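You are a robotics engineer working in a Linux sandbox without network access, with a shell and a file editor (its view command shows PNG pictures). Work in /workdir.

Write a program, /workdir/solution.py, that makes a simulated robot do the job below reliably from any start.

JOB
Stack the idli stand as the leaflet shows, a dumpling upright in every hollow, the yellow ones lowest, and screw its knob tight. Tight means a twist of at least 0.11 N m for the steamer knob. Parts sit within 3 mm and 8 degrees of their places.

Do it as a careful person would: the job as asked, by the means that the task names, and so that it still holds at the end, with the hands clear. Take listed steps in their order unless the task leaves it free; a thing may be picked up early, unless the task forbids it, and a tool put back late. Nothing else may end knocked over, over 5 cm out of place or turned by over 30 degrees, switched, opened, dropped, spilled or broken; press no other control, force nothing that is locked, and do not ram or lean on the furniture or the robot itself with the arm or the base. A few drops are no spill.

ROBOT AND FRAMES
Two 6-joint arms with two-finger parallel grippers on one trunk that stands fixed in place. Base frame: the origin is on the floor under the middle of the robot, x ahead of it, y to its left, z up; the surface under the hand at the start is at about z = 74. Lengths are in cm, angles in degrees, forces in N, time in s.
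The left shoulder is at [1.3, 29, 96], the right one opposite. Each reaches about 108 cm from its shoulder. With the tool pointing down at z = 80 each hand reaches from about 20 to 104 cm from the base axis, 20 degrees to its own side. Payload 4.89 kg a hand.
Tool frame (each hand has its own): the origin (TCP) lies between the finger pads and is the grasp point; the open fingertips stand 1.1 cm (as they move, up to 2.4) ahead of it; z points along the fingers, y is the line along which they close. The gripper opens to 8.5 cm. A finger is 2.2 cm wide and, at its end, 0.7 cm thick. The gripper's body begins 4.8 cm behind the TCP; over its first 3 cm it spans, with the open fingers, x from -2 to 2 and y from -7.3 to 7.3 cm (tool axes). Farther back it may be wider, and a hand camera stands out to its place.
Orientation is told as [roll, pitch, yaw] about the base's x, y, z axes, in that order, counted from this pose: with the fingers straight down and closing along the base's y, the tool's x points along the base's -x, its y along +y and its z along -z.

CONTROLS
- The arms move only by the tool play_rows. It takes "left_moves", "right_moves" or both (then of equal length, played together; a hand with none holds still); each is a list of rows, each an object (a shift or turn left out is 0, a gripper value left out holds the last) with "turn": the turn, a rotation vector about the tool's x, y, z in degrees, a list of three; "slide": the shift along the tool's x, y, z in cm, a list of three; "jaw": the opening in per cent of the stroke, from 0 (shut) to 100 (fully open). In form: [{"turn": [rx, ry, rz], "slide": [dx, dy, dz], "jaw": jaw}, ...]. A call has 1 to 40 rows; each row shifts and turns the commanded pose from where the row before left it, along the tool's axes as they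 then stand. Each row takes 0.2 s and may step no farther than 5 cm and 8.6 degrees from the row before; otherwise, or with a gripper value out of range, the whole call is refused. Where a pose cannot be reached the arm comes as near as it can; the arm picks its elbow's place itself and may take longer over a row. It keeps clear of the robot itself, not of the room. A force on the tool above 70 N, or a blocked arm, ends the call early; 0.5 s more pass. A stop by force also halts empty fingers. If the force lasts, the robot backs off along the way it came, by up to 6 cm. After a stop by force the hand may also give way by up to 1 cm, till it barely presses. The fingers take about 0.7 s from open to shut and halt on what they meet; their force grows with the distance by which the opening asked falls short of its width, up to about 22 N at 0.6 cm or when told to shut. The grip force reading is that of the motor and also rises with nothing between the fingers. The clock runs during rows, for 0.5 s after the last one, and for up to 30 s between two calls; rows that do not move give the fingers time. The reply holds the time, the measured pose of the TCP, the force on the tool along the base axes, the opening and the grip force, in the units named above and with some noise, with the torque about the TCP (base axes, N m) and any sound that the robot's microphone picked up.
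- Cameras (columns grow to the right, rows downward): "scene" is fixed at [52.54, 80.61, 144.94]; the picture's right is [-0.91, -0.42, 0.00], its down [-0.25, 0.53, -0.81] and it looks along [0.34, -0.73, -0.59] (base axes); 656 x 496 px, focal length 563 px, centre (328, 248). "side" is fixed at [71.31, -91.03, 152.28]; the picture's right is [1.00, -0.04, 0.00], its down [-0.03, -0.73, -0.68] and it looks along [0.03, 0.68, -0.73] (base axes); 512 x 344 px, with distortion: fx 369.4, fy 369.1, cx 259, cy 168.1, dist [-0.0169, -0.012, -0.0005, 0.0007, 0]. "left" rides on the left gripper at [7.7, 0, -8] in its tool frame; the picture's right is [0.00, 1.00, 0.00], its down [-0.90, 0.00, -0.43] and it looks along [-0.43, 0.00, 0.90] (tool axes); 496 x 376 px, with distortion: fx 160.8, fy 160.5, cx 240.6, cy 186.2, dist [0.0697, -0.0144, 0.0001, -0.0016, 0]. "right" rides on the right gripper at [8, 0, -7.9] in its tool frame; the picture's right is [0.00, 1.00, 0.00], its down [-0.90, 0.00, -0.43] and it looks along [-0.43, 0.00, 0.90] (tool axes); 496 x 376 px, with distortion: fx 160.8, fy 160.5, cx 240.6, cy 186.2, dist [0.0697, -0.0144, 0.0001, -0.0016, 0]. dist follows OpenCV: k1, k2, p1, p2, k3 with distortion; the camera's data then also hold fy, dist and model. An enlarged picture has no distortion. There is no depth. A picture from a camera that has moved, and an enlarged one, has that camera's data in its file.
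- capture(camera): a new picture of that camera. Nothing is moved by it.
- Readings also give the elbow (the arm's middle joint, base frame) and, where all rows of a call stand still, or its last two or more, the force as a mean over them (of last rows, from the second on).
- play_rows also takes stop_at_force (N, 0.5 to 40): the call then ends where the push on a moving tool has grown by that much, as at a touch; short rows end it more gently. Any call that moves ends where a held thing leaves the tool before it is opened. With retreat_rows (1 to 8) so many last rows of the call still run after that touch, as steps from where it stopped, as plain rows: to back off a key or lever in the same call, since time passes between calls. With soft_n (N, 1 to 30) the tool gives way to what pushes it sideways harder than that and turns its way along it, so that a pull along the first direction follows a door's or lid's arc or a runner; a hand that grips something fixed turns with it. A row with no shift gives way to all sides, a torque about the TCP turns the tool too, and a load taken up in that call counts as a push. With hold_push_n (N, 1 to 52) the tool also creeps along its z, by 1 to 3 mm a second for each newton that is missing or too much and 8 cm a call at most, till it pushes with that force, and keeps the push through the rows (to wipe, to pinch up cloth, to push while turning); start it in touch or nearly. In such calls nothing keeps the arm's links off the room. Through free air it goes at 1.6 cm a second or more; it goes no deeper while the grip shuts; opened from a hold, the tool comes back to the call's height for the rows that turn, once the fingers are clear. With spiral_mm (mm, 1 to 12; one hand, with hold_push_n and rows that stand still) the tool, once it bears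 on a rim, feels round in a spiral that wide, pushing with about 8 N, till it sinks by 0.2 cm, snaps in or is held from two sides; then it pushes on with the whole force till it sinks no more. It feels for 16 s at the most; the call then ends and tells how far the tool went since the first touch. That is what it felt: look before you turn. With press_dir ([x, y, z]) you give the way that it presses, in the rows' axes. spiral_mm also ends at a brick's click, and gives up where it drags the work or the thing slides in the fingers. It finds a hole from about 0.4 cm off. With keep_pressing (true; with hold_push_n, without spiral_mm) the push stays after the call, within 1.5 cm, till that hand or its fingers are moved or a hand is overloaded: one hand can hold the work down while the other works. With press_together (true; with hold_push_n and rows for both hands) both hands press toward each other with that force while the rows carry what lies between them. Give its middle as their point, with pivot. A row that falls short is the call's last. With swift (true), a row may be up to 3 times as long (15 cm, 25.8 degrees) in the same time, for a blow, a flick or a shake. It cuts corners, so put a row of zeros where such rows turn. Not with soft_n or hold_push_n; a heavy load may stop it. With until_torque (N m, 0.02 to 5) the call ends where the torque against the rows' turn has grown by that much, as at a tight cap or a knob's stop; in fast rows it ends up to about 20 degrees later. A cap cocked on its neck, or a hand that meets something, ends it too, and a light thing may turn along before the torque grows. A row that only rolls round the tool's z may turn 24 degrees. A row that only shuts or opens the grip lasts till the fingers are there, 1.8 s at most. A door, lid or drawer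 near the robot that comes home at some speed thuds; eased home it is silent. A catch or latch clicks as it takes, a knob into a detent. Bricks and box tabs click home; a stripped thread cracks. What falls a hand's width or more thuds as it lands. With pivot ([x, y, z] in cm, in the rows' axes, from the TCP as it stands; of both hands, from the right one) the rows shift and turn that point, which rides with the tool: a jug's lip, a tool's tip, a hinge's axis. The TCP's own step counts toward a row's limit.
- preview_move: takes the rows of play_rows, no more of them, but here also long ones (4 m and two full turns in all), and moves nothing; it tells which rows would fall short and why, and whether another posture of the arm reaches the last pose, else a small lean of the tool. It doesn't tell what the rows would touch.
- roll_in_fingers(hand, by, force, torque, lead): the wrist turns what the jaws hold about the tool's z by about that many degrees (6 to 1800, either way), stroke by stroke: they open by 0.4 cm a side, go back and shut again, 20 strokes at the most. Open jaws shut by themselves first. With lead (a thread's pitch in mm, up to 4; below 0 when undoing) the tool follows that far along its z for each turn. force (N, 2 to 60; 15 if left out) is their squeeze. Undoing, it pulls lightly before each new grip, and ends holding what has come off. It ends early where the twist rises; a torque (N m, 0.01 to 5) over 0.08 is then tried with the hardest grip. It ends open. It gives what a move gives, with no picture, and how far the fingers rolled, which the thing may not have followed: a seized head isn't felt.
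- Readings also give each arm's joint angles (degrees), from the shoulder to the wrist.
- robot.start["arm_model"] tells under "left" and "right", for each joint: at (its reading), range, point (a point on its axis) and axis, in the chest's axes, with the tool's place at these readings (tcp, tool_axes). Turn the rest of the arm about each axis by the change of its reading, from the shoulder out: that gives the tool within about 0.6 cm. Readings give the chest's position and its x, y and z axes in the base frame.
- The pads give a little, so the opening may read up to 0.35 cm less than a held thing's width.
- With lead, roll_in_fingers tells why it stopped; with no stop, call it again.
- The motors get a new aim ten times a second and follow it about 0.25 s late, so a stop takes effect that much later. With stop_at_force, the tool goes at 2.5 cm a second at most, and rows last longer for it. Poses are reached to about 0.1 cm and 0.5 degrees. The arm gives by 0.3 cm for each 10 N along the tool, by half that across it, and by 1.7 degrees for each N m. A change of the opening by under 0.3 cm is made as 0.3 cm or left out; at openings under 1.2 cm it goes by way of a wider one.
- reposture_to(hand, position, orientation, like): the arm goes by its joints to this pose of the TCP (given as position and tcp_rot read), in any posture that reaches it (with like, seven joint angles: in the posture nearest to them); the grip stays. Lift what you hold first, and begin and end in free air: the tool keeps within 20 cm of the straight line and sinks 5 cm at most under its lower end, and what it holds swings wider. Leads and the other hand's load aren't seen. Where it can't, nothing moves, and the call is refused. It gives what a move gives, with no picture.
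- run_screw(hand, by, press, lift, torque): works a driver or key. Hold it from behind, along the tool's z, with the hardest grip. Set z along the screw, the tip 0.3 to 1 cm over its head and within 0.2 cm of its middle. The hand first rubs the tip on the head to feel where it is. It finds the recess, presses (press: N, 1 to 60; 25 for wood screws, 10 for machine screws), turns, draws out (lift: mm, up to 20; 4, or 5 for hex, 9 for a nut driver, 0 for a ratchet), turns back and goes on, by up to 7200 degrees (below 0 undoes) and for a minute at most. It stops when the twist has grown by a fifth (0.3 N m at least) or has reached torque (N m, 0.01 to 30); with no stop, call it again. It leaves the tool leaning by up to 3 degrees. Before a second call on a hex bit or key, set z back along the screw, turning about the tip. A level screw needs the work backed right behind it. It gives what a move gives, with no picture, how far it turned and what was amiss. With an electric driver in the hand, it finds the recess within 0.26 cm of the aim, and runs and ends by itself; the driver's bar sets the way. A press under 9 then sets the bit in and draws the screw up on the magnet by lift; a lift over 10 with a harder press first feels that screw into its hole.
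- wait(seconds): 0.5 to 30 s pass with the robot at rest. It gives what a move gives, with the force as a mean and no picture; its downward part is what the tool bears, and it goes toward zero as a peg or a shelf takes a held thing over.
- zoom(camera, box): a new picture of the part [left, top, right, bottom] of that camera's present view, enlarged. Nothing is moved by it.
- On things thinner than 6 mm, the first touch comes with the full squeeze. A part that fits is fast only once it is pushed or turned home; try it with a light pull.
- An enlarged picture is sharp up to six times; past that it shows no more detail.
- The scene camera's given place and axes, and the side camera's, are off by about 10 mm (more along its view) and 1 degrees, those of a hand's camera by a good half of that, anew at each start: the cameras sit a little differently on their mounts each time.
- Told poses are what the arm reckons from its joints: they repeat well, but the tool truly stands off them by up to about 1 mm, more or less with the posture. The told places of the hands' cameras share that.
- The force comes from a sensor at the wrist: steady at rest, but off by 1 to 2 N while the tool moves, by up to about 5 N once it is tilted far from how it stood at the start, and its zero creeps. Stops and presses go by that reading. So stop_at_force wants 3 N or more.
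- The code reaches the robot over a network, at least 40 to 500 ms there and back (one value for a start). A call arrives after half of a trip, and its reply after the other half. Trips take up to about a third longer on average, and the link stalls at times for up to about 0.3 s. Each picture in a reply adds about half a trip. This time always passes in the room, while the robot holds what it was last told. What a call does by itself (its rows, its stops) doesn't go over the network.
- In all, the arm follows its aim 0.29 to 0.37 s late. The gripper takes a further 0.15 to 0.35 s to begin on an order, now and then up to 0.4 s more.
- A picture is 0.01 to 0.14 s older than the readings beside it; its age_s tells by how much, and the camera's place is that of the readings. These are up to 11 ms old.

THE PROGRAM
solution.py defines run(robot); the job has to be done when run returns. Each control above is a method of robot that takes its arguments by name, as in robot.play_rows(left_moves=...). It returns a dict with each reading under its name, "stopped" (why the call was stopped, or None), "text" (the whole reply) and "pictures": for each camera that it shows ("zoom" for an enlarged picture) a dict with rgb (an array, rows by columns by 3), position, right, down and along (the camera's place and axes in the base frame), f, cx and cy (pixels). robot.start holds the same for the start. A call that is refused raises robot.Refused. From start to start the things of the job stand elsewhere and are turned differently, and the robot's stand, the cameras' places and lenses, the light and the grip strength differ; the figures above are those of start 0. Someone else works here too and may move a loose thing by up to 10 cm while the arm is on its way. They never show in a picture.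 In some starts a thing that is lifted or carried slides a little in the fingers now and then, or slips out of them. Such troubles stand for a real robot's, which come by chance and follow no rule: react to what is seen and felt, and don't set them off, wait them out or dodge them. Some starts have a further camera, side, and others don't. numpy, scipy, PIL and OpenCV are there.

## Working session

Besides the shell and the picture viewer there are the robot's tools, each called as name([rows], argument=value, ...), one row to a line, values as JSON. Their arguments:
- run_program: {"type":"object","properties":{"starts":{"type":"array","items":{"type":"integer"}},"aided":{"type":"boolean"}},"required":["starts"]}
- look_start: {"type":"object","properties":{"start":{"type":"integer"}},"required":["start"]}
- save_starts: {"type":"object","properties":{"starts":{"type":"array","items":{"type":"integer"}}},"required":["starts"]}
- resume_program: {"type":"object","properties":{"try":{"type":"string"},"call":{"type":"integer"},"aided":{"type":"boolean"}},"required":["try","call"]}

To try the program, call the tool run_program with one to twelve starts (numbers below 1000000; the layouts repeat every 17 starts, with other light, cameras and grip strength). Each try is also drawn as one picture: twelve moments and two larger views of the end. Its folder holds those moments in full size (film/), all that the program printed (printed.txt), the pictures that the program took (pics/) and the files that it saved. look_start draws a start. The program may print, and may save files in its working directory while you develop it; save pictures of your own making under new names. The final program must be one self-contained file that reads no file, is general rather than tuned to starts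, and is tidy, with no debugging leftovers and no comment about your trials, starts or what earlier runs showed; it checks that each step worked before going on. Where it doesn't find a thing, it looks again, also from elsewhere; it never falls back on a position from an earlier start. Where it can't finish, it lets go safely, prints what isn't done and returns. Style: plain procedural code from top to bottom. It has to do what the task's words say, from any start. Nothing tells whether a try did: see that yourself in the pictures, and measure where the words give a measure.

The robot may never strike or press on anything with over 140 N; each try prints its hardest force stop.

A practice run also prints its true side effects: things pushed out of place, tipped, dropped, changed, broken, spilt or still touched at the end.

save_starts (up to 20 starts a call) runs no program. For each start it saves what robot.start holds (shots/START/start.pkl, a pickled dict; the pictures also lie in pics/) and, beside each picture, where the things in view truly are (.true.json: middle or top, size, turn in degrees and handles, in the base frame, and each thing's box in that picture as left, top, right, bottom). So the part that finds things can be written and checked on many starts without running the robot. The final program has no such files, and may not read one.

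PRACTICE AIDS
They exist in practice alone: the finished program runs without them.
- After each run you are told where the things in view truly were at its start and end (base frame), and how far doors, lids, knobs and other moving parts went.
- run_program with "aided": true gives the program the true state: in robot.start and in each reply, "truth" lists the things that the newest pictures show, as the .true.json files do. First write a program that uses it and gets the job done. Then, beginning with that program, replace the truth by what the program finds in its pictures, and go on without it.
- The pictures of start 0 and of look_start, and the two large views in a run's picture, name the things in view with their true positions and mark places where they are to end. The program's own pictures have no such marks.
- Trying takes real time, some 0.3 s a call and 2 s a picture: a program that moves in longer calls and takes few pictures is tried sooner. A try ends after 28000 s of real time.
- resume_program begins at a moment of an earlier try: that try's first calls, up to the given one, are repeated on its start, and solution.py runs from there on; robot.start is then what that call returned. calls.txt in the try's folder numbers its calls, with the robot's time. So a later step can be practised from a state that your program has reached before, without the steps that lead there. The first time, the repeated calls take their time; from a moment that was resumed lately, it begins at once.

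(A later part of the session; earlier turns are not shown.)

```bash
cd /workdir; cat src/50_survey.py src/60_shapes.py
```

```text
# ---------------------------------------------------------------- finding the things

def hues(rgb):
    """Masks of the table's red, the board's green, the yellow dough and all that has no colour."""
    smooth = cv2.GaussianBlur(rgb, (0, 0), 0.8) + 2
    red, warm = np.log(smooth[..., 0] / smooth[..., 1]), np.log(smooth[..., 1] / smooth[..., 2])
    return {"red": (red > 0.2) & (warm < 0.55 * red), "green": red < -0.14,
            "yellow": (warm > 0.5) & (red > -0.05) & (red < 0.42), "grey": (red > -0.12) & (red < 0.15) & (warm < 0.26)}


def chart(views, height):
    """The table at a height, put together from the views that look most steeply down: colours, seen cells, places."""
    grid = np.stack(np.meshgrid(np.arange(40, 130, CELL), np.arange(-90, 75, CELL), [S["table"] + height]), -1)[:, :, 0]
    rgb, nearest = np.zeros(grid.shape, np.float32), np.full(grid.shape[:2], np.inf)
    for view in views:
        pixels = project(view, grid)
        away = np.linalg.norm(grid - view["camera"][:3, 3], axis=-1)
        better = usable(view, pixels) & (away < nearest)
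        rgb[better], nearest[better] = sample(view["rgb"], pixels)[better], away[better]
    return rgb, np.isfinite(nearest), grid


def charted(mask, points):
    """What a chart's mask holds at places."""
    cells = (np.asarray(points)[..., 1::-1] - [-90, 40]) / CELL
    return ndimage.map_coordinates(mask.astype(np.uint8), np.moveaxis(cells, -1, 0), order=0) > 0


def hull_of(mask):
    """The convex hull of a mask's broad parts."""
    broad = cv2.morphologyEx(mask.astype(np.uint8), cv2.MORPH_OPEN, disc(2.5 / CELL))
    hull = np.zeros_like(broad)
    if broad.any():
        cv2.fillConvexPoly(hull, cv2.convexHull(cv2.findNonZero(broad)), 1)
    return hull > 0


def filled(mask, largest):
    """A mask with its holes filled, up to so many cells in size."""
    labels, _ = ndimage.label(~mask)
    return mask | (np.bincount(labels.ravel()) <= largest)[labels]


def discs_in(mask, cell, smallest):
    """The largest discs that fit into a mask without much overlap, as (row, column, radius)."""
    room = cv2.distanceTransform(np.pad(mask, 1).astype(np.uint8), cv2.DIST_L2, 0)[1:-1, 1:-1] * cell
    peaks = np.argwhere((room >= smallest) & (room == cv2.dilate(room, disc(0.6 * smallest / cell))))
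    discs = []
    for row, column in sorted(peaks, key=lambda peak: -room[tuple(peak)]):
        if all(np.hypot(row - r, column - c) * cell > radius + 0.3 * room[row, column] for r, c, radius in discs):
            discs.append((row, column, room[row, column]))
    return discs


def find_furniture(views):
    """Notes how far the table reaches and where the leaflet stands."""
    rgb, seen, grid = chart(views, 0.0)
    hue = hues(rgb)
    S["top"] = hull_of(hue["red"] & seen)
    rest = filled(hue["grey"] & seen, 12 / CELL ** 2) & S["top"]
    for thing in large_things(views):
        rest &= np.linalg.norm(grid[..., :2] - thing["at"][:2], axis=-1) > outline_of(thing)[0][2] + 1.2
    labels, count = ndimage.label(cv2.morphologyEx(rest.astype(np.uint8), cv2.MORPH_OPEN, disc(2.5 / CELL)))
    if count:
        card = grid[labels == 1 + np.bincount(labels.ravel())[1:].argmax()]
        edge = card[card[:, 0] < card[:, 0].min() + 5]
        S["leaflet"] = (edge[:, 0].min(), edge[:, 1].min(), edge[:, 1].max())


def large_things(views):
    """The plates and the foot that views show whole."""
    rgb, seen, grid = chart(views, 1.2)
    steel = filled(hues(rgb)["grey"] & seen, 12 / CELL ** 2)
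    things = []
    for row, column, radius in discs_in(steel, CELL, 5.5):
        place = grid[row, column]
        ring = place + (radius + 1.3) * np.array([heading(a) for a in range(0, 360, 5)])
        bare = charted(hues(rgb)["red"] | hues(rgb)["green"], ring).mean()
        if bare > 0.45 and charted(seen, ring).mean() > 0.9 and radius < 10.5:
            things.append({"kind": "plate" if radius > 7.8 else "foot", "at": place})
    return things


def small_things(view):
    """The dumplings, spacers and knob that a view shows whole."""
    middle = onto_plane(view, np.array(view["free"].shape[::-1]) / 2, at_height((0, 0), 1.7))
    rgb, valid, grid = flatten(view, frame(middle), 34, 0.1)
    grid, hue, eye = grid + middle, hues(rgb), view["camera"][:3, 3]
    behind = eye + (grid - eye) * (eye[2] - S["table"]) / (eye[2] - middle[2])
    light = cv2.GaussianBlur(rgb[..., 1], (0, 0), 0.8)
    if not (hue["red"] & valid).any():
        return []
    light /= np.median(rgb[hue["red"] & valid][:, 0])
    grey = filled(hue["grey"] & valid, 120) & charted(S["top"], behind)
    things = []
    for colour, mask in (("yellow", filled(hue["yellow"] & valid, 120)), ("grey", grey)):
        for row, column, radius in discs_in(mask, 0.1, 0.55 if colour == "grey" else 1.1):
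            if radius > 2.3 or not 30 < min(row, column) <= max(row, column) < len(grid) - 31:
                continue
            near = np.s_[row - 30:row + 31, column - 30:column + 31]
            out = np.linalg.norm(grid[near] - grid[row, column], axis=-1)
            ring = (out > radius + 0.5) & (out < radius + 1.0)
            if not valid[near][out < radius + 1.0].all() or mask[near][ring].mean() > 0.35:
                continue
            shade = np.median(light[near][out < 0.9 * radius])
            bore = light[near][out < 0.45].min() / np.median(light[near][(out > 0.5) & (out < 0.85)])
            kind = ("round" if colour == "yellow" else "spacer" if radius < 1.4 and bore < 0.5
                    else "knob" if shade < 1.05 and 0.9 < radius < 1.6 else "pointed" if radius > 1.3 else "stray")
            if not behind_stand(eye, grid[row, column], 0.5):
                things.append({"kind": kind, "at": grid[row, column]})
    return things


def behind_stand(eye, point, margin):
    """Whether the stand, as it is stacked by now, comes within a margin of the line of sight to a point."""
    if "foot" not in S:
        return False
    line = np.linspace(point, eye, 80)
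    out, height = np.hypot(*(line - S["foot"]["at"])[:, :2].T) - margin, line[:, 2] - S["table"]
    plates = S["tiers"][-1]["deck"] + RIM_HEIGHT if S["tiers"] else 0.0
    return bool((((out < SPACER_RADIUS) & (height < ROD_HEIGHT + 2)) | ((out < PLATE_RADIUS) & (height < plates))).any())


def note_board(views):
    rgb, seen, grid = chart(views, BOARD_HEIGHT)
    S["green"] = np.where(seen, hues(rgb)["green"] & S["top"], S.get("green", False))
    cells = grid[hull_of(cv2.morphologyEx(S["green"].astype(np.uint8), cv2.MORPH_CLOSE, disc(2 / CELL)))]
    if len(cells):
        middle, size, turn = cv2.minAreaRect(cells[:, :2].astype(np.float32))
        S["board"] = (frame(at_height(middle, BOARD_HEIGHT), turn * UP), np.array(size) / 2 + 0.9)


def note_things(found, gone):
    """Takes found things into the list. Listed things that were not found again are dropped where gone says so."""
    kept = []
    for thing in found:
        twins = [old for old in S["things"] if old["kind"] == thing["kind"] and span(old["at"], thing["at"]) < 2.6]
        if not twins:
            S["things"].append(thing)
        twin = min(twins, key=lambda old: span(old["at"], thing["at"]), default=thing)
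        if not any(twin is other for other in kept):
            twin["at"] = thing["at"]
            kept.append(twin)
    S["things"] = [old for old in S["things"]
                   if old["kind"] == "foot" or any(old is other for other in kept) or not gone(old)]


def loose_plates(views):
    return [thing for thing in large_things(views)
            if thing["kind"] == "plate" and not (S["tiers"] and span(thing["at"], S["foot"]["at"]) < 8)]


def survey_views(shift=(0, 0)):
    """Pictures of the whole table, from above everything that stands on it."""
    views = []
    for hand, spots in (("left", ((70, 14), (70, 40), (98, 40), (98, 14))),
                        ("right", ((70, -12), (70, -36), (70, -60), (98, -60), (98, -36), (98, -12)))):
        for x, y in np.add(spots, shift):
            eye = at_height((x - (20 if x < 84 else 8), y), LEAFLET_HEIGHT + 14)
            views.append(go_and_see(hand, at_height((x, y), 2), eye, 19, pitches=(0, 20, 40)))
    return [view for view in views if view is not None]


def take_stock(views):
    """Lists the things anew from pictures of the whole table."""
    find_furniture(views)
    note_board(views)
    found = [(span(view["camera"][:3, 3], thing["at"]), thing) for view in views for thing in small_things(view)]
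    note_things(loose_plates(views) + [thing for _, thing in sorted(found, key=lambda pair: pair[0])], lambda old: True)


def scan(hand, place, radius=16):
    """Looks at the table round a place from above, and brings the list of things up to date there."""
    place = at_height(place, 1.7)
    lean = heading(bearing(place - S["foot"]["at"])) * (10 if S["tiers"] and span(place, S["foot"]["at"]) < 16 else 0)
    view = go_and_see(hand, place, at_height(place + lean - [4, 0, 0], 2.2 * radius + 2), radius, pitches=(20, 0, 40))
    if view is None:
        raise Failed("the %s hand cannot look at %s" % (hand, np.round(place)))
    note_board([view])
    note_things(loose_plates([view]) + small_things(view),
                lambda old: span(old["at"], place) < (radius - 12 if old["kind"] == "plate" else radius - 4))
    return view


def get_bearings():
    """Surveys the table, calibrates both hand cameras on a plate and lists the things."""
    done = set()
    for shift in ((0, 0), (-5, 8), (4, -8)):
        views = survey_views(shift)
        for hand in set(HANDS) - done:
            S["white"][hand] = white_of(np.vstack([view["raw"] for view in views if view["hand"] == hand]))
        views = [corrected(view) for view in views]
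        find_furniture(views)
        plates = sorted(loose_plates(views), key=lambda plate: np.linalg.norm(plate["at"][:2]))
        for hand in HANDS:
            if hand not in done and plates and calibrate(hand, at_height(plates[0]["at"], DECK_HEIGHT)):
                done.add(hand)
        views = [corrected(view) for view in views]
        feet = [thing for thing in large_things(views) if thing["kind"] == "foot"]
        if len(done) == 2 and feet:
            S["table"] = np.mean(S["decks"]) - DECK_HEIGHT
            S["foot"] = feet[0]
            S["things"] = [S["foot"]]
            take_stock(views)
            return
    raise Failed("the foot or the plates were not found")


# ---------------------------------------------------------------- measuring the small things

def facing(view, point):
    """A pose at a point whose x-y plane faces the camera."""
    along = unit(point - view["camera"][:3, 3])
    right = unit(np.cross(view["camera"][:3, 1], along))
    pose = frame(point)
    pose[:3, :3] = np.column_stack([right, np.cross(along, right), along])
    return pose


def spokes(view, pose, length):
    """Points on spokes round a pose's middle, their pixels, and how sharply the colour changes along them."""
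    points = apply(pose, np.array([heading(a) for a in range(0, 360, 5)])[:, None] * np.arange(0, length, 0.01)[:, None])
    pixels = project(view, points)
    colour = ndimage.gaussian_filter1d(sample(view["rgb"], pixels), 3.0, axis=1)
    return points, pixels, np.gradient(colour, axis=1) / np.sqrt(colour + 10)


def outline(view, point, kind):
    """Lines of sight that graze a dumpling or the knob near a point."""
    pose, hue = facing(view, point), hues(view["rgb"])
    own, other = (hue["yellow"], hue["grey"]) if kind == "round" else (hue["grey"], hue["yellow"])
    own = filled(own, 400).astype(np.float32)
    for _ in range(2):
        points, pixels, change = spokes(view, pose, 3.4)
        inside, valid = sample(own, pixels) > 0.5, usable(view, pixels)
        clear = valid & ~inside & (sample(other.astype(np.float32), pixels) < 0.5)
        sharp = np.linalg.norm(change - 0.75 * change.mean(-1, keepdims=True), axis=-1)
        edges = [points[i, end - 18 + sharp[i, end - 18:end + 8].argmax()] for i, end in enumerate(inside.argmin(1))
                 if 25 < end < 310 and clear[i, end + 10:end + 30].all() and valid[i, end - 25:end].all()]
        if len(edges) < 12:
            return np.zeros((0, 3))
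        if len(edges) > 45:
            pose[:3, 3] = np.mean(edges, axis=0)
    return unit(np.array(edges) - view["camera"][:3, 3])


def depth_in(kind, across, up):
    """How far points lie outside a turned shape; they are given by their distance from its axis and their height."""
    nearest = np.inf
    for profile in PROFILES[kind]:
        corners = np.array(profile)
        normals = unit(np.diff(corners, axis=0)[:, ::-1] * [1, -1])
        beyond = across[..., None] * normals[:, 0] + up[..., None] * normals[:, 1] - (corners[1:] * normals).sum(1)
        nearest = np.minimum(nearest, beyond.max(-1))
    return nearest


def grazing(kind, middle, axis, eyes, ways):
    """By how much lines of sight miss grazing a shape."""
    closest = eyes - middle - ((eyes - middle) * ways).sum(1, keepdims=True) * ways
    points = closest[:, None] + np.linspace(-1.9, 1.9, 20)[:, None] * ways[:, None]
    up = points @ axis
    return depth_in(kind, np.sqrt(np.maximum((points ** 2).sum(-1) - up ** 2, 0)), up + WAIST[kind]).min(1)


def meeting(eyes, ways):
    """The point nearest to some lines."""
    across = np.eye(3) - ways[:, :, None] * ways[:, None]
    return np.linalg.lstsq(across.sum(0), np.einsum("nij,nj->i", across, eyes), rcond=None)[0]


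def fit_shape(kind, views, guess, tries):
    """Fits a shape to its outlines, from upright and from so many likely axes: misfit, axis, its middle in each view."""
    ways = [outline(view, guess, kind) for view in views]
    if min(len(way) for way in ways) < 20:
        return []
    owner = np.concatenate([np.full(len(way), i) for i, way in enumerate(ways)])
    eyes, ways = np.array([view["camera"][:3, 3] for view in views])[owner], np.vstack(ways)
    planes = np.array([facing(view, guess) for view in views])
    outward = unit(np.einsum("nij,ni->nj", planes[owner, :3, :2], ways))
    slopes = (np.eye(len(views))[owner, :, None] * outward[:, None]).reshape(len(ways), -1)

    def middles(q):
        return planes[:, :3, 3] + np.einsum("nij,nj->ni", planes[:, :3, :2], q[3:].reshape(-1, 2))

    def errors(q):
        return np.append(grazing(kind, middles(q)[owner], unit(q[:3]), eyes, ways), np.linalg.norm(q[:3]) - 1)

    def rough_fit(axis):
        missed, weights = errors(np.append(axis, np.zeros(2 * len(views))))[:-1], np.ones(len(ways))
        for _ in range(4):
            shifts = np.linalg.lstsq(slopes * weights[:, None], missed * weights, rcond=None)[0]
            weights = 1 / np.hypot(1, (missed - slopes @ shifts) / 0.04)
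        return -np.log(weights).sum(), np.append(axis, shifts)

    starts = [rough_fit(UP)[1]]
    axes = [frame(turn=tilt * heading(way))[:3, 2] for tilt in range(16, 168, 10)
            for way in np.arange(0, 360, 10 / np.sin(np.radians(tilt)))] if tries else []
    for _, q in sorted(map(rough_fit, axes), key=lambda pair: pair[0]):
        if len(starts) <= tries and all(q[:3] @ other[:3] < 0.95 for other in starts):
            starts.append(q)
    fits = []
    for q in starts:
        fit = least_squares(errors, q, loss="cauchy", f_scale=0.03, max_nfev=15, xtol=1e-4)
        fits.append((np.sqrt(2 * fit.cost / len(ways)), unit(fit.x[:3]), middles(fit.x)))
    return fits


def edge_field(view, pose, radius, cell):
    """The edges on a pose's x-y plane, and the cells' places. An edge is a complex number with twice its direction."""
    rgb, valid, grid = flatten(view, pose, radius, cell)
    light = cv2.GaussianBlur(np.sqrt(rgb + 5), (0, 0), 1.2)
    slope = (cv2.Sobel(light, cv2.CV_32F, 1, 0) + 1j * cv2.Sobel(light, cv2.CV_32F, 0, 1)) / 8
    return (slope ** 2).mean(-1) / ((np.abs(slope) ** 2).mean(-1) + 0.05 ** 2) * cv2.erode(valid.astype(np.uint8), disc(2)), grid


def match_edges(view, pose, pattern, reach, cell):
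    """Finds a square pattern of edges on a pose's x-y plane within reach of its middle: its place, and a score up to 1."""
    edges, grid = edge_field(view, pose, (len(pattern) // 2 + 1 + np.ceil(reach / cell)) * cell, cell)
    score = sum(cv2.filter2D(part(edges).astype(np.float32), -1, part(pattern / np.abs(pattern).sum()).astype(np.float32))
                for part in (np.real, np.imag))
    score[np.linalg.norm(grid, axis=-1) > reach] = -1
    top = np.maximum(score - score.max() + 0.07 * abs(score.max()) + 1e-6, 0)
    top *= np.linalg.norm(grid - grid.reshape(-1, 3)[score.argmax()], axis=-1) < 4 * cell
    return apply(pose, (grid * top[..., None]).sum((0, 1)) / top.sum()), float(score.max())


def pleats(view, tip, reach):
    """Finds where the pleats of a pointed dumpling meet, within reach of a guess: that place, and a score."""
    ticks = np.arange(-1.08, 1.1, 0.04)
    places = ticks + 1j * ticks[:, None]
    band = (np.abs(places) > 0.3) * (np.abs(places) < 1.1) / np.maximum(np.abs(places), 0.3)
    return match_edges(view, facing(view, tip), -band * np.exp(2j * np.angle(places)), reach, 0.04)


def rings(view, pose, radii, reach, cell):
    """Finds concentric circles on a pose's x-y plane within reach of its middle: their middle, and a score."""
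    ticks = np.arange(-int(max(radii) / cell + 3), int(max(radii) / cell + 3) + 1)
    places = ticks + 1j * ticks[:, None]
    band = sum(np.exp(-(np.abs(places) - radius / cell) ** 2 / 2) / radius for radius in radii)
    return match_edges(view, pose, band * np.exp(2j * np.angle(places)), reach, cell)


def silhouette(view, shape, middle, axis, reach, cell=0.04):
    """Finds the outline of a thing whose axis is known, within reach of a guess: its middle, and a score."""
    plane, half = facing(view, middle), int(3.8 / cell)
    first = unit(np.cross(axis, [0.3, 0.9, 0.1]))
    around = np.array([heading(a)[:2] for a in range(0, 360, 10)]) @ [first, np.cross(axis, first)]
    shade = np.zeros((2 * half + 1,) * 2, np.uint8)
    for profile in PROFILES[shape]:
        points = middle + np.vstack([radius * around + (up - WAIST[shape]) * axis for radius, up in profile])
        flat = apply(np.linalg.inv(plane), onto_plane(view, project(view, points), middle, plane[:3, 2]))[:, :2]
        cv2.fillConvexPoly(shade, cv2.convexHull((16 * (flat / cell + half)).astype(np.int32)), 255, cv2.LINE_AA, 4)
    down, right = np.gradient(cv2.GaussianBlur(cv2.erode(shade, np.ones((2, 2))) / 2 + cv2.erode(shade, np.ones((2, 2)), anchor=(0, 0)) / 2, (0, 0), 1.0))
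    slope = right + 1j * down
    return match_edges(view, plane, np.abs(slope) * np.exp(2j * np.angle(slope)), reach, cell)
```

```bash
cd /workdir; cat src/70_handling.py
```

```text
# ---------------------------------------------------------------- picking up and putting down

def hands_for(place):
    return sorted(HANDS, key=lambda hand: span(S["shoulder"][hand], place) + (8 if hand == "left" else 0))


def room_for(hand, pose, opening, skip, lift=6.0):
    """The clearance at a pose and on the way down to it; below zero if it is out of reach or the stand hides the thing."""
    if not (reachable(hand, pose) and reachable(hand, shifted(pose, lift * UP))):
        return -9.0
    if isinstance(skip, dict) and "shape" in skip and behind_stand((pose @ mount_of(hand))[:3, 3] + 3.5 * UP, skip["at"], 0.8):
        return -9.0
    room = clearance(hand, pose, opening, skip)
    if room > 0:
        way = glide(hand, drawn_in(hand, raised(pose)), shifted(pose, lift * UP)) + [shifted(pose, lift / 2 * UP)]
        room = min([room] + [clearance(hand, step, opening, skip) for step in way])
    return room


def best_pose(hand, poses, opening, skip, enough=1.0, least=0.25):
    """Of some poses, one with room round it that stretches the arm and turns the wrist little. Or None."""
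    def effort(pose):
        stretch, twist, _, _ = posture(hand, pose)
        return abs(twist - posture(hand, S["aim"][hand])[1]) + 12 * max(0, stretch - 74) + 2 * max(0, abs(twist) - 145)

    best, most = None, least
    for pose in sorted((pose for pose in poses if reachable(hand, pose)), key=effort):
        room = room_for(hand, pose, opening, skip)
        if room >= enough:
            return pose
        if room > most + 0.1 * (best is not None):
            best, most = pose, room
    return best


def all_round(place, pitch, point):
    return [tool_pose(place, 0, pitch, yaw, point) for yaw in range(0, 360, 10)]


def drop_from_list(thing):
    S["things"] = [other for other in S["things"] if other is not thing]


def listed(*kinds):
    return [thing for thing in S["things"] if thing["kind"] in kinds]


def find(kind, suits=lambda thing: True):
    """A loose thing of a kind, just seen from above, and the hand that saw it. Those nearest the stand come first."""
    for shift in ((0, 0), (-6, 9), (5, -9), None):
        for _ in range(6):
            things = [thing for thing in listed(kind) if suits(thing)]
            if not things:
                break
            thing = min(things, key=lambda thing: span(thing["at"], S["foot"]["at"]) + 200 * thing.get("misses", 0))
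            hand = hands_for(thing["at"])[0]
            scan(hand, thing["at"], 22 if kind == "plate" else 16)
            if any(thing is other for other in S["things"]):
                thing["misses"] = thing.get("misses", 0) + 1
                return thing, hand
        if shift is not None:
            take_stock(survey_views(shift))
    raise Failed("no %s was found" % kind)


def free_spots(hand, margin):
    """Bare places on the table, those first that are near a hand and handy for both."""
    spots = np.array([at_height((x, y), 0.5) for x in range(50, 110, 2) for y in range(-70, 60, 2)])
    inner = np.all([charted(S["top"], spots + (margin + 2) * heading(a)) for a in range(0, 360, 45)], axis=0)
    room = np.minimum(gaps(spots), board_gap(spots) + 1.0)
    stand, own, other, way = (np.linalg.norm((spots - place)[:, :2], axis=1) for place in (
        S.get("home", S["foot"]["at"]), S["shoulder"][hand], S["shoulder"][other_hand(hand)], S["aim"][hand][:3, 3]))
    room = np.minimum(room, stand - PLATE_RADIUS - 1)
    cost = np.abs(own - 70) + 2 * np.maximum(other - 77, 0) + 0.3 * way - 3 * np.minimum(room, margin + 4)
    return [at_height(spots[i], 0) for i in np.argsort(cost) if inner[i] and room[i] > margin]


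def lift(hand, height, step=2.5):
    move(hand, [shifted(S["aim"][hand], height * UP)], step)


def touch_free(hand, pose, force=6.0):
    """A short, slow move on which nothing should be touched."""
    if follow(hand, [pose], 1.0, stop_at_force=force):
        raise Failed("the %s hand met something: %s" % (hand, S["reply"]["stopped"]))
    follow(hand, [pose])


def tilt_of(axis):
    return np.degrees(np.arccos(np.clip(axis[2], -1, 1)))


def depth_below(shape, axis):
    """How far a thing's lowest point lies below its middle."""
    across, up = np.vstack(PROFILES[shape]).T
    return (across * np.hypot(axis[0], axis[1]) - (up - WAIST[shape]) * axis[2]).max()


def side_views(hand, thing, count, rise):
    """Pictures of a thing from different sides, where little else is in the way or behind it."""
    middle, home = thing["at"], bearing(S["shoulder"][hand] - thing["at"])

    def murk(choice):
        steeper, way = choice
        line = middle + np.linspace(-7, 25, 33)[:, None] * (heading(way) + (rise + steeper) * UP)
        line[:, 2] = np.maximum(line[:, 2], S["table"] + 0.5)
        near = np.maximum(2.5 - gaps(line, thing), 0)
        return near[:7].max() + 2 * near[7:].max() + 2 * (not charted(S["top"], line[:1])[0]) + abs(wrap(way - home)) / 300 + 6 * steeper

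    views, taken, spoilt = [], [], []
    for steeper, way in sorted(itertools.product((0, 0.3, 0.7), range(0, 360, 15)), key=murk):
        new = all(50 < abs(wrap(way - other)) < 140 for other in taken) and all(abs(wrap(way - other)) > 20 for other in spoilt)
        if len(views) < count and len(spoilt) < 4 and new:
            eye = middle + 29 * unit(heading(way) + (rise + steeper) * UP)
            pose = viewpoint(hand, middle, eye, 3, pitches=(-40, -30, -15, 0, 15), yaws=way + np.arange(160, 201, 20))
            if pose is not None and span((pose @ mount_of(hand))[:3, 3], eye) < 4:
                travel(hand, pose, opening=STROKE)
                view = look(hand, middle, 3.4)
                if thing["kind"] in DUMPLINGS and len(outline(view, middle, thing["kind"])) < 30:
                    trace(view, "spoilt", way, steeper)
                    spoilt.append(way)
                else:
                    views.append(view)
                    taken.append(way)
    if not views:
        raise Failed("a thing cannot be seen from the side")
    return views


def top_view(hand, thing):
    out = heading(bearing(thing["at"] - S["foot"]["at"])) * (6 if span(thing["at"], S["foot"]["at"]) < 15 else 0)
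    view = go_and_see(hand, thing["at"], at_height(thing["at"] + out, 26), 3.4)
    if view is None:
        raise Failed("a thing cannot be seen from above")
    return view


def spacer_top(view, top, reach):
    """The middle of a standing spacer's top near a guess, and a score up to 1."""
    return rings(view, frame(top), [BORE_RADIUS, SPACER_RADIUS - 0.02], reach, 0.02)


def resting_poses(kind):
    """The shapes that a kind of thing has, each with the ways its axis may point as it rests on a level surface."""
    shapes = SPACER_HEIGHT if kind == "spacer" else [kind]
    return [(shape, np.cos(np.radians(tilt)) * UP + np.sin(np.radians(tilt)) * heading(way))
            for shape in shapes for tilt in RESTING[shape]
            for way in (range(0, 180 if kind == "spacer" else 360, 10) if tilt % 180 else [0])]


def best_rest(views, guess, poses, bases):
    """Which of some resting poses, on which base, fits a view from above and others best: score, shape, axis, middle."""
    above, choices = views[0], []
    for shape, axis in poses:
        centre = guess + (WAIST[shape] - np.vstack(PROFILES[shape])[:, 1].max() / 2) * axis * [1, 1, 0]
        start = onto_plane(above, project(above, centre), (bases[0] + depth_below(shape, axis)) * UP)
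        choices.append((*silhouette(above, shape, start, axis, 1.7, 0.06)[::-1], shape, axis))
    choices.sort(key=lambda choice: -choice[0] - 0.3 * (abs(choice[3][2]) > 0.99))
    fits = []
    for (_, middle, shape, axis), base in itertools.product(choices[:6], bases):
        height = (base + depth_below(shape, axis)) * UP
        middle, score = silhouette(above, shape, onto_plane(above, project(above, middle), height), axis, 0.3)
        middle = onto_plane(above, project(above, middle), height)
        fits.append((np.mean([score] + [silhouette(view, shape, middle, axis, 0.3)[1] for view in views[1:]]), shape, axis, middle))
    trace(above, "rests", guess, sorted([(round(float(f[0]), 2), f[1], round(tilt_of(f[2])), round(f[3][2] - 74, 1)) for f in fits])[::-1][:3])
    for view in views[1:]: save_quiet(view, "rests", guess)
    return max(fits, key=lambda fit: fit[0])


def dumpling_pose(views, kind, guess):
    """The axis and the middle of a dumpling, from its outlines in a view from above and others."""
    eyes = np.array([view["camera"][:3, 3] for view in views])
    for view in views: save_quiet(view, "exam " + kind, guess)
    middle = guess
    for tries in (0, 0, 5):
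        fits = [fit for fit in fit_shape(kind, views, middle, tries) if tilt_of(fit[1]) < 168]
        if not fits:
            raise Failed("a dumpling is not where it was seen")
        misfit, axis, middles = min(fits, key=lambda fit: fit[0] - 0.002 * (tilt_of(fit[1]) < UPRIGHT))
        middle = meeting(eyes, unit(middles - eyes))
    trace(None, "fit", kind, "%.3f" % misfit, tilt_of(axis), middle, middle[2] - S["table"] - depth_below(kind, axis), sorted({(round(f[0], 3), round(tilt_of(f[1]))) for f in fits if f[1] @ axis < 0.9})[:1])
    if misfit > 0.06:
        raise Failed("a dumpling is not where it was seen")
    axis = UP if tilt_of(axis) < UPRIGHT else axis
    base = BOARD_HEIGHT if middle[2] - S["table"] - depth_below(kind, axis) > BOARD_HEIGHT / 2 else 0.0
    height = max(base + depth_below(kind, axis), 0.0 if axis is UP else middle[2] - S["table"])
    return axis, onto_plane(views[0], project(views[0], middles[0]), at_height(middle, height))


def examine(hand, thing):
    """Notes a small thing's shape, its middle and the way its axis points."""
    kind, views = thing["kind"], [top_view(hand, thing)]
    if kind in DUMPLINGS:
        views += side_views(hand, thing, 2, 0.38 if kind == "round" else 0.6)
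        axis, middle = dumpling_pose(views, kind, thing["at"])
        thing.update(shape=kind, axis=axis, at=middle)
        return
    views += side_views(hand, thing, 1, 0.8)
    score, shape, axis, middle = best_rest(views, thing["at"], resting_poses(kind), S["table"] + np.array([0, BOARD_HEIGHT]))
    if score < 0.45:
        raise Failed("a %s is not where it was seen" % kind)
    thing.update(shape=shape, axis=axis, at=middle)


def sight(hand, shape, middle, axis):
    """The middle of a thing that the hand is about to grip, as its camera sees it from there."""
    view = look(hand, middle, 3.4)
    seen, score = silhouette(view, shape, middle, axis, 0.9)
    if abs(unit(seen - view["camera"][:3, 3])[2]) > 0.7:
        seen = onto_plane(view, project(view, seen), middle)
    trace(view, "sight", shape, seen - middle, score)
    if score < 0.35:
        raise Failed("a thing is no longer where it was seen")
    return seen


def squeeze(hand, shape):
    """Shuts the fingers on a thing. A dumpling is only just held, a trifle more firmly after one has slid out."""
    if shape in DUMPLINGS:
        opening = SOFT_GRIP - 0.01 * min(4, S["slid"])
        set_jaw(hand, opening + 0.33)
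        set_jaw(hand, opening)
        note(hand, S["robot"].wait(seconds=0.5))
    else:
        set_jaw(hand, 0.0)
    trace(None, "squeeze", S["slid"], opening_of(hand), reading(hand, "grasp_force"))


def fullness(view, shape, middle):
    """How much of a circle that fits into a dumpling has the dough's colour, where that is most near a place."""
    rgb, valid, grid = flatten(view, facing(view, middle), 2.6, 0.05)
    ticks = np.arange(-1.5, 1.51, 0.05)
    circle = (np.abs(np.hypot(ticks, ticks[:, None]) - 1.42) < 0.05).astype(np.float32)
    dough, seen = (cv2.filter2D(mask.astype(np.float32), -1, circle / circle.sum())
                   for mask in (valid & hues(rgb)["yellow" if shape == "round" else "grey"], valid))
    return (dough / np.maximum(seen, 0.5))[np.linalg.norm(grid, axis=-1) < 0.9].max()


def dumpling_in_hand(hand):
    """Whether the camera shows a dumpling between the fingers. Notes where it lies there, and how it looks."""
    held, tool = S["held"][hand], pose_of(hand)
    middle, axis = apply(tool, held["point"]), tool[:3, :3] @ held["axis"]
    view = look(hand, middle, 3.4)
    there = fullness(view, held["shape"], middle) > (0.95 if held["shape"] == "round" else 0.83)
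    if "edges" in held and held["shape"] == "pointed":
        seen, score = match_edges(view, facing(view, middle), held["edges"], 0.9, 0.04)
        there = there and score > 0.17
    else:
        seen, score = silhouette(view, held["shape"], middle, axis, 0.9)
    trace(view, "held dumpling", middle, (seen - middle) @ tool[:3, :3], score, fullness(view, held["shape"], middle), there, opening_of(hand))
    if not there:
        S["slid"] += 1
        return False
    edges, grid = edge_field(view, facing(view, seen), 2.0, 0.04)
    held.update(point=apply(np.linalg.inv(tool), seen), edges=edges * (np.linalg.norm(grid, axis=-1) < 1.95))
    return True


def holds(hand):
    """Whether a hand still has what it took."""
    shape = S["held"][hand]["shape"]
    if shape in DUMPLINGS:
        return dumpling_in_hand(hand)
    least, most = (0.15, 1.0) if shape == "plate" else np.add(WIDTH[shape], (-0.5, 0.4))
    return least < opening_of(hand) < most and reading(hand, "grasp_force") > 1.0


def check_grip(hand):
    if not holds(hand):
        raise Failed("the %s hand does not hold its part" % hand)


def grasp(hand, thing):
    """Shuts the fingers, which stand round a small thing, and notes how they hold it."""
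    shape, tool = thing["shape"], pose_of(hand)
    _, pitch, yaw = angles_of(hand, tool)
    point, axis = apply(np.linalg.inv(tool), thing["at"]) * [1, 0, 1], tool[:3, :3].T @ thing["axis"]
    S["held"][hand] = {"shape": shape, "kind": thing["kind"], "point": point, "axis": axis,
                       "pitch": pitch - np.degrees(np.arctan2(thing["axis"] @ heading(yaw), thing["axis"][2]))}
    sideways = unit(np.cross(axis, (0, 1, 0)))
    S["load"][hand] = point + np.array([radius * np.array(way) + (up - WAIST[shape]) * axis for radius, up in np.vstack(PROFILES[shape])
                                        for way in ((0, 1, 0), (0, -1, 0), sideways, -sideways)])
    drop_from_list(thing)
    squeeze(hand, shape)


def take(hand, thing, pose):
    """Picks up an examined thing at a pose of the tool."""
    travel(hand, shifted(pose, 3.5 * UP), opening=WIDTH[thing["shape"]] + 1.7)
    seen = sight(hand, thing["shape"], thing["at"], thing["axis"])
    pose, thing["at"] = shifted(pose, seen - thing["at"]), seen
    move(hand, [shifted(pose, 2.5 * UP)])
    touch_free(hand, pose)
    grasp(hand, thing)
    out = heading(bearing(seen - S["foot"]["at"])) * np.clip(12.5 - span(seen, S["foot"]["at"]), 0, 1.5) * bool(S["tiers"])
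    move(hand, [shifted(pose, out + 0.7 * UP), shifted(pose, out + 5.0 * UP)], 1.2)
    check_grip(hand)


def carry(hand, goal, step=2.0):
    """Brings a held thing to a pose, no higher over the things on the way than it has to go."""
    def clear(pose):
        load = apply(pose, S["load"][hand])
        below = min(gaps(load).min(), board_gap(load).min(), load[:, 2].min() - S["table"] - 1.0)
        return min(below, clearance(hand, pose, opening_of(hand))) > 1.0

    start, needs = S["aim"][hand], []
    poses = [start] + glide(hand, start, goal, 2.0)
    for pose in poses:
        heights = np.arange(min(start[2, 3], goal[2, 3]), S["table"] + TRAVEL_HEIGHT + 1)
        needs.append(next((z for z in heights if clear(drawn_in(hand, shifted(pose, (z - pose[2, 3]) * UP)))), heights[-1]))
    needs[0], needs[-1] = start[2, 3], min(needs[-1], goal[2, 3])
    way = [drawn_in(hand, shifted(pose, (z - pose[2, 3]) * UP)) for pose, z in zip(poses, ndimage.maximum_filter1d(needs, 3))]
    trace(None, "carry", (np.array(needs) - S["table"]).round().astype(int))
    move(hand, way + [goal], step + 0.3)


def let_go(hand, opening, back):
    """Opens the fingers and draws them back by a shift."""
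    set_jaw(hand, opening)
    S["held"].pop(hand, None)
    S["load"][hand] = np.zeros((0, 3))
    move(hand, [shifted(S["aim"][hand], back)], 1.5)


def put_down(hand, spots):
    """Sets a held small thing down on one of some bare places, as upright as the wrist allows."""
    held = S["held"][hand]
    shape, opening = held["shape"], WIDTH[held["shape"]] + 1.2
    for pitch in sorted(np.append(PITCHES, np.clip(held["pitch"], PITCHES[0], PITCHES[-1])), key=lambda p: abs(p - held["pitch"])):
        axis = tool_pose((0, 0, 0), 0, pitch, 0)[:3, :3] @ held["axis"]
        for spot in spots[:12:3] + spots[12::max(1, len(spots) // 8)]:
            middle = spot + (depth_below(shape, axis) + 0.15) * UP
            pose = best_pose(hand, all_round(middle, pitch, held["point"]), opening, None, enough=0.5)
            if pose is not None:
                carry(hand, shifted(pose, 2 * UP))
                follow(hand, [pose], 0.5, stop_at_force=3.5)
                let_go(hand, opening, 5 * UP)
                S["things"].append({"kind": held["kind"], "at": at_height(spot, 1.7)})
                trace(look(hand, middle, 4), "put down", pitch, tilt_of(axis), spot)
                return S["things"][-1]
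    raise Failed("there is no room to put a thing down")


def any_grip(thing):
    """A hand and a pose to take a thing, from which the wrist can turn it as nearly upright as may be."""
    shape, axis, choices = thing["shape"], thing["axis"], []
    for yaw, pitch in itertools.product(range(0, 360, 10), PITCHES):
        side = abs(axis @ heading(yaw + 90))
        last = pitch - np.degrees(np.arctan2(axis @ heading(yaw), axis[2]))
        if side < 0.45:
            beyond = max(0, last - PITCHES[-1], PITCHES[0] - last)
            point = np.array(GRIP_POINT[shape]) * [0, 0, 1]
            choices.append((beyond + 50 * side + (abs(pitch - 25) + abs(last - 25)) / 20, tool_pose(thing["at"], 0, pitch, yaw, point)))
    for _, pose in sorted(choices, key=lambda choice: choice[0]):
        for hand in hands_for(thing["at"]):
            if room_for(hand, pose, WIDTH[shape] + 1.7, thing) > 0.4:
                return hand, pose
    raise Failed("there is no room to grip a %s" % thing["kind"])


def rehouse(thing):
    """Moves an examined thing to a bare and handy place, and stands it up as far as one turn of the wrist goes."""
    hand, pose = any_grip(thing)
    take(hand, thing, pose)
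    return put_down(hand, free_spots(hand, 5.0) or free_spots(hand, 3.0))


def fetch(kind, shape, pitches, goal, skip):
    """Picks up a thing standing upright, with a hand that can bring it to a goal. Returns that hand."""
    for _ in range(8):
        thing, hand = find(kind, lambda thing: thing.get("shape", shape) == shape)
        examine(hand, thing)
        if thing["shape"] != shape:
            thing["misses"] = 0
            continue
        for hand, pitch in itertools.product(hands_for(thing["at"]), pitches) if tilt_of(thing["axis"]) < UPRIGHT else ():
            pose = best_pose(hand, all_round(thing["at"], pitch, GRIP_POINT[shape]), WIDTH[shape] + 1.7, thing)
            ends = all_round(goal + WAIST[shape] * UP, pitch, GRIP_POINT[shape])
            if pose is not None and best_pose(hand, ends, WIDTH[shape] + 0.4, skip, least=-0.5 if skip == "rod" else 0.05) is not None:
                take(hand, thing, pose)
                return hand
        rehouse(thing)["misses"] = -1
    raise Failed("no %s %s could be picked up" % (shape, kind))
```

```bash
cd /workdir; cat src/75_stand.py src/95_main.py
```

```text
# ---------------------------------------------------------------- the stand

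def see_stand(hand):
    """Whether a hand's camera sees the stand where it was known to be. Notes where it is."""
    radius, height = (PLATE_RADIUS, S["tiers"][-1]["deck"] + RIM_HEIGHT) if S["tiers"] else (FOOT_RADIUS, 0.2)
    rim = at_height(S["foot"]["at"], height)
    for reach, cell in ((1.5, 0.06), (12.0, 0.1)):
        view = look(hand, rim, radius + reach)
        place, score = rings(view, frame(rim), [radius], reach, cell)
        trace(view, "stand", place - rim, score)
        if score > 0.4:
            S["foot"]["at"] = place
            return span(place, rim) < 1.5
    return False


def see_tip(hand):
    """The rod's tip as a hand's camera sees it from where it is."""
    tip = at_height(S["foot"]["at"], ROD_HEIGHT)
    view = look(hand, tip, 1.0)
    place, score = rings(view, frame(tip), [TIP_RADIUS, ROD_RADIUS], 0.3, 0.0125)
    trace(view, "tip", place - tip, score)
    return place if score > 0.3 else tip


def over_stand(hand, height=ROD_HEIGHT + 22, other_poses=()):
    """Takes a hand's camera over the rod, clear of the other arm at some poses, and notes where the stand is."""
    for _ in range(3):
        foot = S["foot"]["at"]
        away = heading(bearing(foot - other_poses[0][:3, 3])) if other_poses else np.zeros(3)
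        for off in (3, 5, 7, 9, 12):
            pose = viewpoint(hand, at_height(foot, ROD_HEIGHT - 4), at_height(foot + off * away, height), 6, other_poses=other_poses)
            if pose is not None:
                break
        else:
            raise Failed("the %s hand cannot look down on the stand" % hand)
        trace(None, "over", off)
        travel(hand, pose, opening=STROKE, beside=bool(other_poses))
        if see_stand(hand):
            return
    raise Failed("the stand was not found")


def handy(place, margin=0.3):
    """Whether a hand reaches the knob, and both reach the plates, on a stand at a place."""
    knob = min(posture(hand, tool_pose(at_height(place, ROD_HEIGHT + 5), 0, 0, 0))[0] for hand in HANDS)
    rims = [at_height(place + PLATE_RADIUS * heading(bearing(S["shoulder"][hand] - place)), ROD_HEIGHT + 5) for hand in HANDS]
    return max([knob] + [posture(hand, tool_pose(rim, 0, 0, 0))[0] + 1 for hand, rim in zip(HANDS, rims)]) < FULL_REACH - margin


def crowding(place):
    """The loose things that would be in the way of a stand at a place."""
    reach = {"plate": 2 * PLATE_RADIUS + 0.3, "spacer": PLATE_RADIUS + 1.3}
    return [thing for thing in S["things"]
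            if thing is not S["foot"] and span(thing["at"], place) < reach.get(thing["kind"], PLATE_RADIUS + 1.8)]


def home_for_foot():
    """The place nearest to the foot where the stand is in reach and has room."""
    foot, choices = S["foot"]["at"], []
    for shift in itertools.product(np.arange(-20.0, 8), np.arange(-16.0, 17), [0.0]):
        place = at_height(foot + shift, 0.2)
        rim = place + (FOOT_RADIUS + 0.5) * np.array([heading(a) for a in range(0, 360, 15)])
        if handy(place, 1.3) and board_gap(rim).min() > -0.5 and charted(S["top"], rim).all() and leaflet_gap(rim).min() > 3:
            near = {thing["kind"] + str(id(thing)) for a in (0, 90, 180, 270) for thing in crowding(place + 0.7 * heading(a))}
            choices.append((span(place, foot) + sum(60 if name.startswith("plate") else 6 for name in near), place))
    if not choices:
        raise Failed("there is no place in reach for the stand")
    return min(choices, key=lambda choice: choice[0])[1]


def move_foot(place):
    """Takes the bare foot by its rod and carries it low over the table to a place."""
    hand, point = hands_for(S["foot"]["at"])[0], (0, 0, 1.5)
    over_stand(hand)
    grip = at_height(see_tip(hand), 10)
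    shift = at_height(place, 10) - grip
    pose = best_pose(hand, [pose for pose in all_round(grip, LEAN, point) if reachable(hand, shifted(pose, shift))], 3.0, S["foot"])
    if pose is None:
        raise Failed("there is no room to grip the rod")
    travel(hand, raised(pose), opening=3.0)
    if not see_stand(hand) or span(S["foot"]["at"], grip) > 0.6:
        raise Failed("the foot has moved")
    touch_free(hand, pose)
    set_jaw(hand, 0.0)
    try:
        move(hand, [shifted(pose, 0.5 * UP), shifted(pose, shift + 0.5 * UP)], 0.6)
        follow(hand, [shifted(pose, shift)], 0.25, stop_at_force=5.0)
    finally:
        S["foot"]["at"] = apply(pose_of(hand), point)
        let_go(hand, 3.0, 8 * UP)


def settle_stand():
    """Sees to it that the stand is in reach of both hands and that nothing stands where the plates go."""
    for _ in range(8):
        over_stand(hands_for(S["foot"]["at"])[0])
        place = S["foot"]["at"] if handy(S["foot"]["at"]) else home_for_foot()
        near = [thing for thing in crowding(place) if thing["kind"] != "plate"]
        trace(None, "settle", S["foot"]["at"], place, [(t["kind"], t["at"]) for t in near])
        S["home"] = place
        if near:
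            hand = hands_for(near[0]["at"])[0]
            scan(hand, near[0]["at"])
            if any(near[0] is thing for thing in crowding(place)):
                examine(hand, near[0])
                rehouse(near[0])
        elif handy(S["foot"]["at"]):
            return
        else:
            move_foot(place)
    raise Failed("no room could be made for the stand")


# ---------------------------------------------------------------- spacers

def thread_spacer(shape):
    """Threads a spacer on the rod and lets it down on the stack."""
    height, above = SPACER_HEIGHT[shape], SPACER_HEIGHT[shape] - WAIST[shape]
    low = max(S["stack"] + WAIST[shape] + 0.3, ROD_HEIGHT - 9.3)
    hand = fetch("spacer", shape, (LEAN, 50), at_height(S["foot"]["at"], low - WAIST[shape]), "rod")
    held = S["held"][hand]
    for _ in range(3):
        end = best_pose(hand, all_round(at_height(S["foot"]["at"], low), held["pitch"], held["point"]), 3.0, "rod", least=-0.5)
        if end is None:
            raise Failed("there is no room to put the spacer on the rod")
        hover = shifted(end, (ROD_HEIGHT + WAIST[shape] + 1.5 - low) * UP)
        carry(hand, shifted(hover, 2.6 * heading(bearing(-hover[:3, 2]))))
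        check_grip(hand)
        if see_stand(hand):
            break
    else:
        raise Failed("the stand was not found")
    tip, top = see_tip(hand), apply(pose_of(hand), held["point"]) + above * UP
    view = look(hand, top, 1.6)
    found = [spacer_top(view, onto_plane(view, project(view, top), top - sunk * UP), 0.5) for sunk in np.arange(0, 1.3, 0.3)]
    trace(view, "spacer held", np.array([f[1] for f in found]), found[0][0] - top)
    top, score = max(found, key=lambda pair: pair[1])
    check_grip(hand)
    if score < 0.3:
        raise Failed("the spacer is not seen in the hand")
    hover = shifted(S["aim"][hand], tip - top + (height + 0.5) * UP)
    move(hand, [shifted(hover, 0.7 * UP), hover], 1.5)
    save_quiet(look(hand, tip, 1.5), "hover")
    if follow(hand, [shifted(hover, -1.7 * UP)], 0.3, stop_at_force=4.0):
        note(hand, S["robot"].play_rows(**{hand + "_moves": [{}, {}]}, hold_push_n=6, spiral_mm=4,
                                        press_dir=(-S["aim"][hand][2, :3]).tolist()))
        trace(None, "spiral", S["reply"]["text"][:300])
        if pose_of(hand)[2, 3] > hover[2, 3] - 1.0:
            raise Failed("the spacer did not go on the rod")
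    follow(hand, [shifted(S["aim"][hand], (end[2, 3] - S["aim"][hand][2, 3]) * UP)], 1.0, stop_at_force=6.0)
    let_go(hand, 3.0, -3.5 * S["aim"][hand][:3, 2])


def spacer_is_on(shape):
    """Whether a spacer lies on the stack, seen at a slant. Notes the stack's new height."""
    hand = hands_for(S["foot"]["at"])[0]
    over_stand(hand)
    top, middle = (at_height(S["foot"]["at"], S["stack"] + height) for height in (SPACER_HEIGHT[shape], WAIST[shape]))
    eye = at_height(top + 16 * heading(bearing(S["shoulder"][hand] - top)), ROD_HEIGHT + 20)
    view = go_and_see(hand, top, eye, 3.5, pitches=(0, 20, -15))
    if view is None:
        raise Failed("the stand cannot be seen from the side")
    scores = rings(view, frame(top), [SPACER_RADIUS - 0.02], 0.3, 0.02)[1], silhouette(view, shape, middle, UP, 0.3)[1]
    trace(view, "spacer on", scores)
    if np.mean(scores) < 0.3:
        return False
    S["stack"] += SPACER_HEIGHT[shape]
    return True


# ---------------------------------------------------------------- the job

def empty_hands():
    """Puts down on the table what the hands hold."""
    for hand in HANDS:
        note(hand, S["robot"].wait(seconds=0.5))
    for hand, held in list(S["held"].items()):
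        if held["shape"] not in DUMPLINGS and not holds(hand):
            trace(look(hand, pose_of(hand)[:3, 3], 30), "lost")
            let_go(hand, opening_of(hand) + 1.0, 3 * UP)
            continue
        park(other_hand(hand))
        if held["shape"] == "plate":
            put_plate_back(hand)
        else:
            put_down(hand, free_spots(hand, 5.0) or free_spots(hand, 3.0))


def see_to(name, step, check, *arguments):
    """Does a step and checks it. If it did not work, looks the table over and goes at it again. True once it is done."""
    S["slid"] = 0
    for S["attempt"] in range(10):
        try:
            if S["attempt"]:
                empty_hands()
                if "foot" in S:
                    take_stock(survey_views())
                    trace(None, "stock", [(t["kind"][:2], t["at"][:2].round().astype(int).tolist()) for t in S["things"]])
                if check is not None and check(*arguments):
                    return True
            step(*arguments)
            if check is None or check(*arguments):
                return True
            raise Failed("it is not as it should be")
        except (Failed, S["robot"].Refused) as trouble:
            print("%s: %s" % (name, trouble))
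            trace(None, "FAILED", name, trouble)
    return False


def leaflet_steps():
    """The steps of the job in their order, each with its name, its check and what both are told."""
    steps = [("finding the parts", get_bearings, None), ("room for the stand", settle_stand, None),
             ("spacer 1", thread_spacer, spacer_is_on, "short"), ("room for the plates", settle_stand, None)]
    for tier, kind in enumerate(("round", "pointed", "pointed"), 1):
        steps.append(("plate %d" % tier, thread_plate, plate_is_on))
        for count, index in enumerate((0, 2, 1, 3), 1):
            steps.append(("dumpling %d of plate %d" % (count, tier), set_dumpling, dumpling_is_in, kind, index))
        steps.append(("spacer %d" % (tier + 1), thread_spacer, spacer_is_on, "long" if tier < 3 else "short"))
    return steps + [("knob", start_knob, knob_is_on), ("tightening", tighten_knob, knob_is_tight)]


def run(robot):
    set_up(robot)
    steps = leaflet_steps()
    while steps and see_to(*steps[0]):
        steps.pop(0)
    try:
        empty_hands()
        for hand in HANDS:
            park(hand)
    except (Failed, robot.Refused) as trouble:
        print("clearing the hands: %s" % trouble)
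    if steps:
        print("Not done: " + ", ".join(step[0] for step in steps))
```

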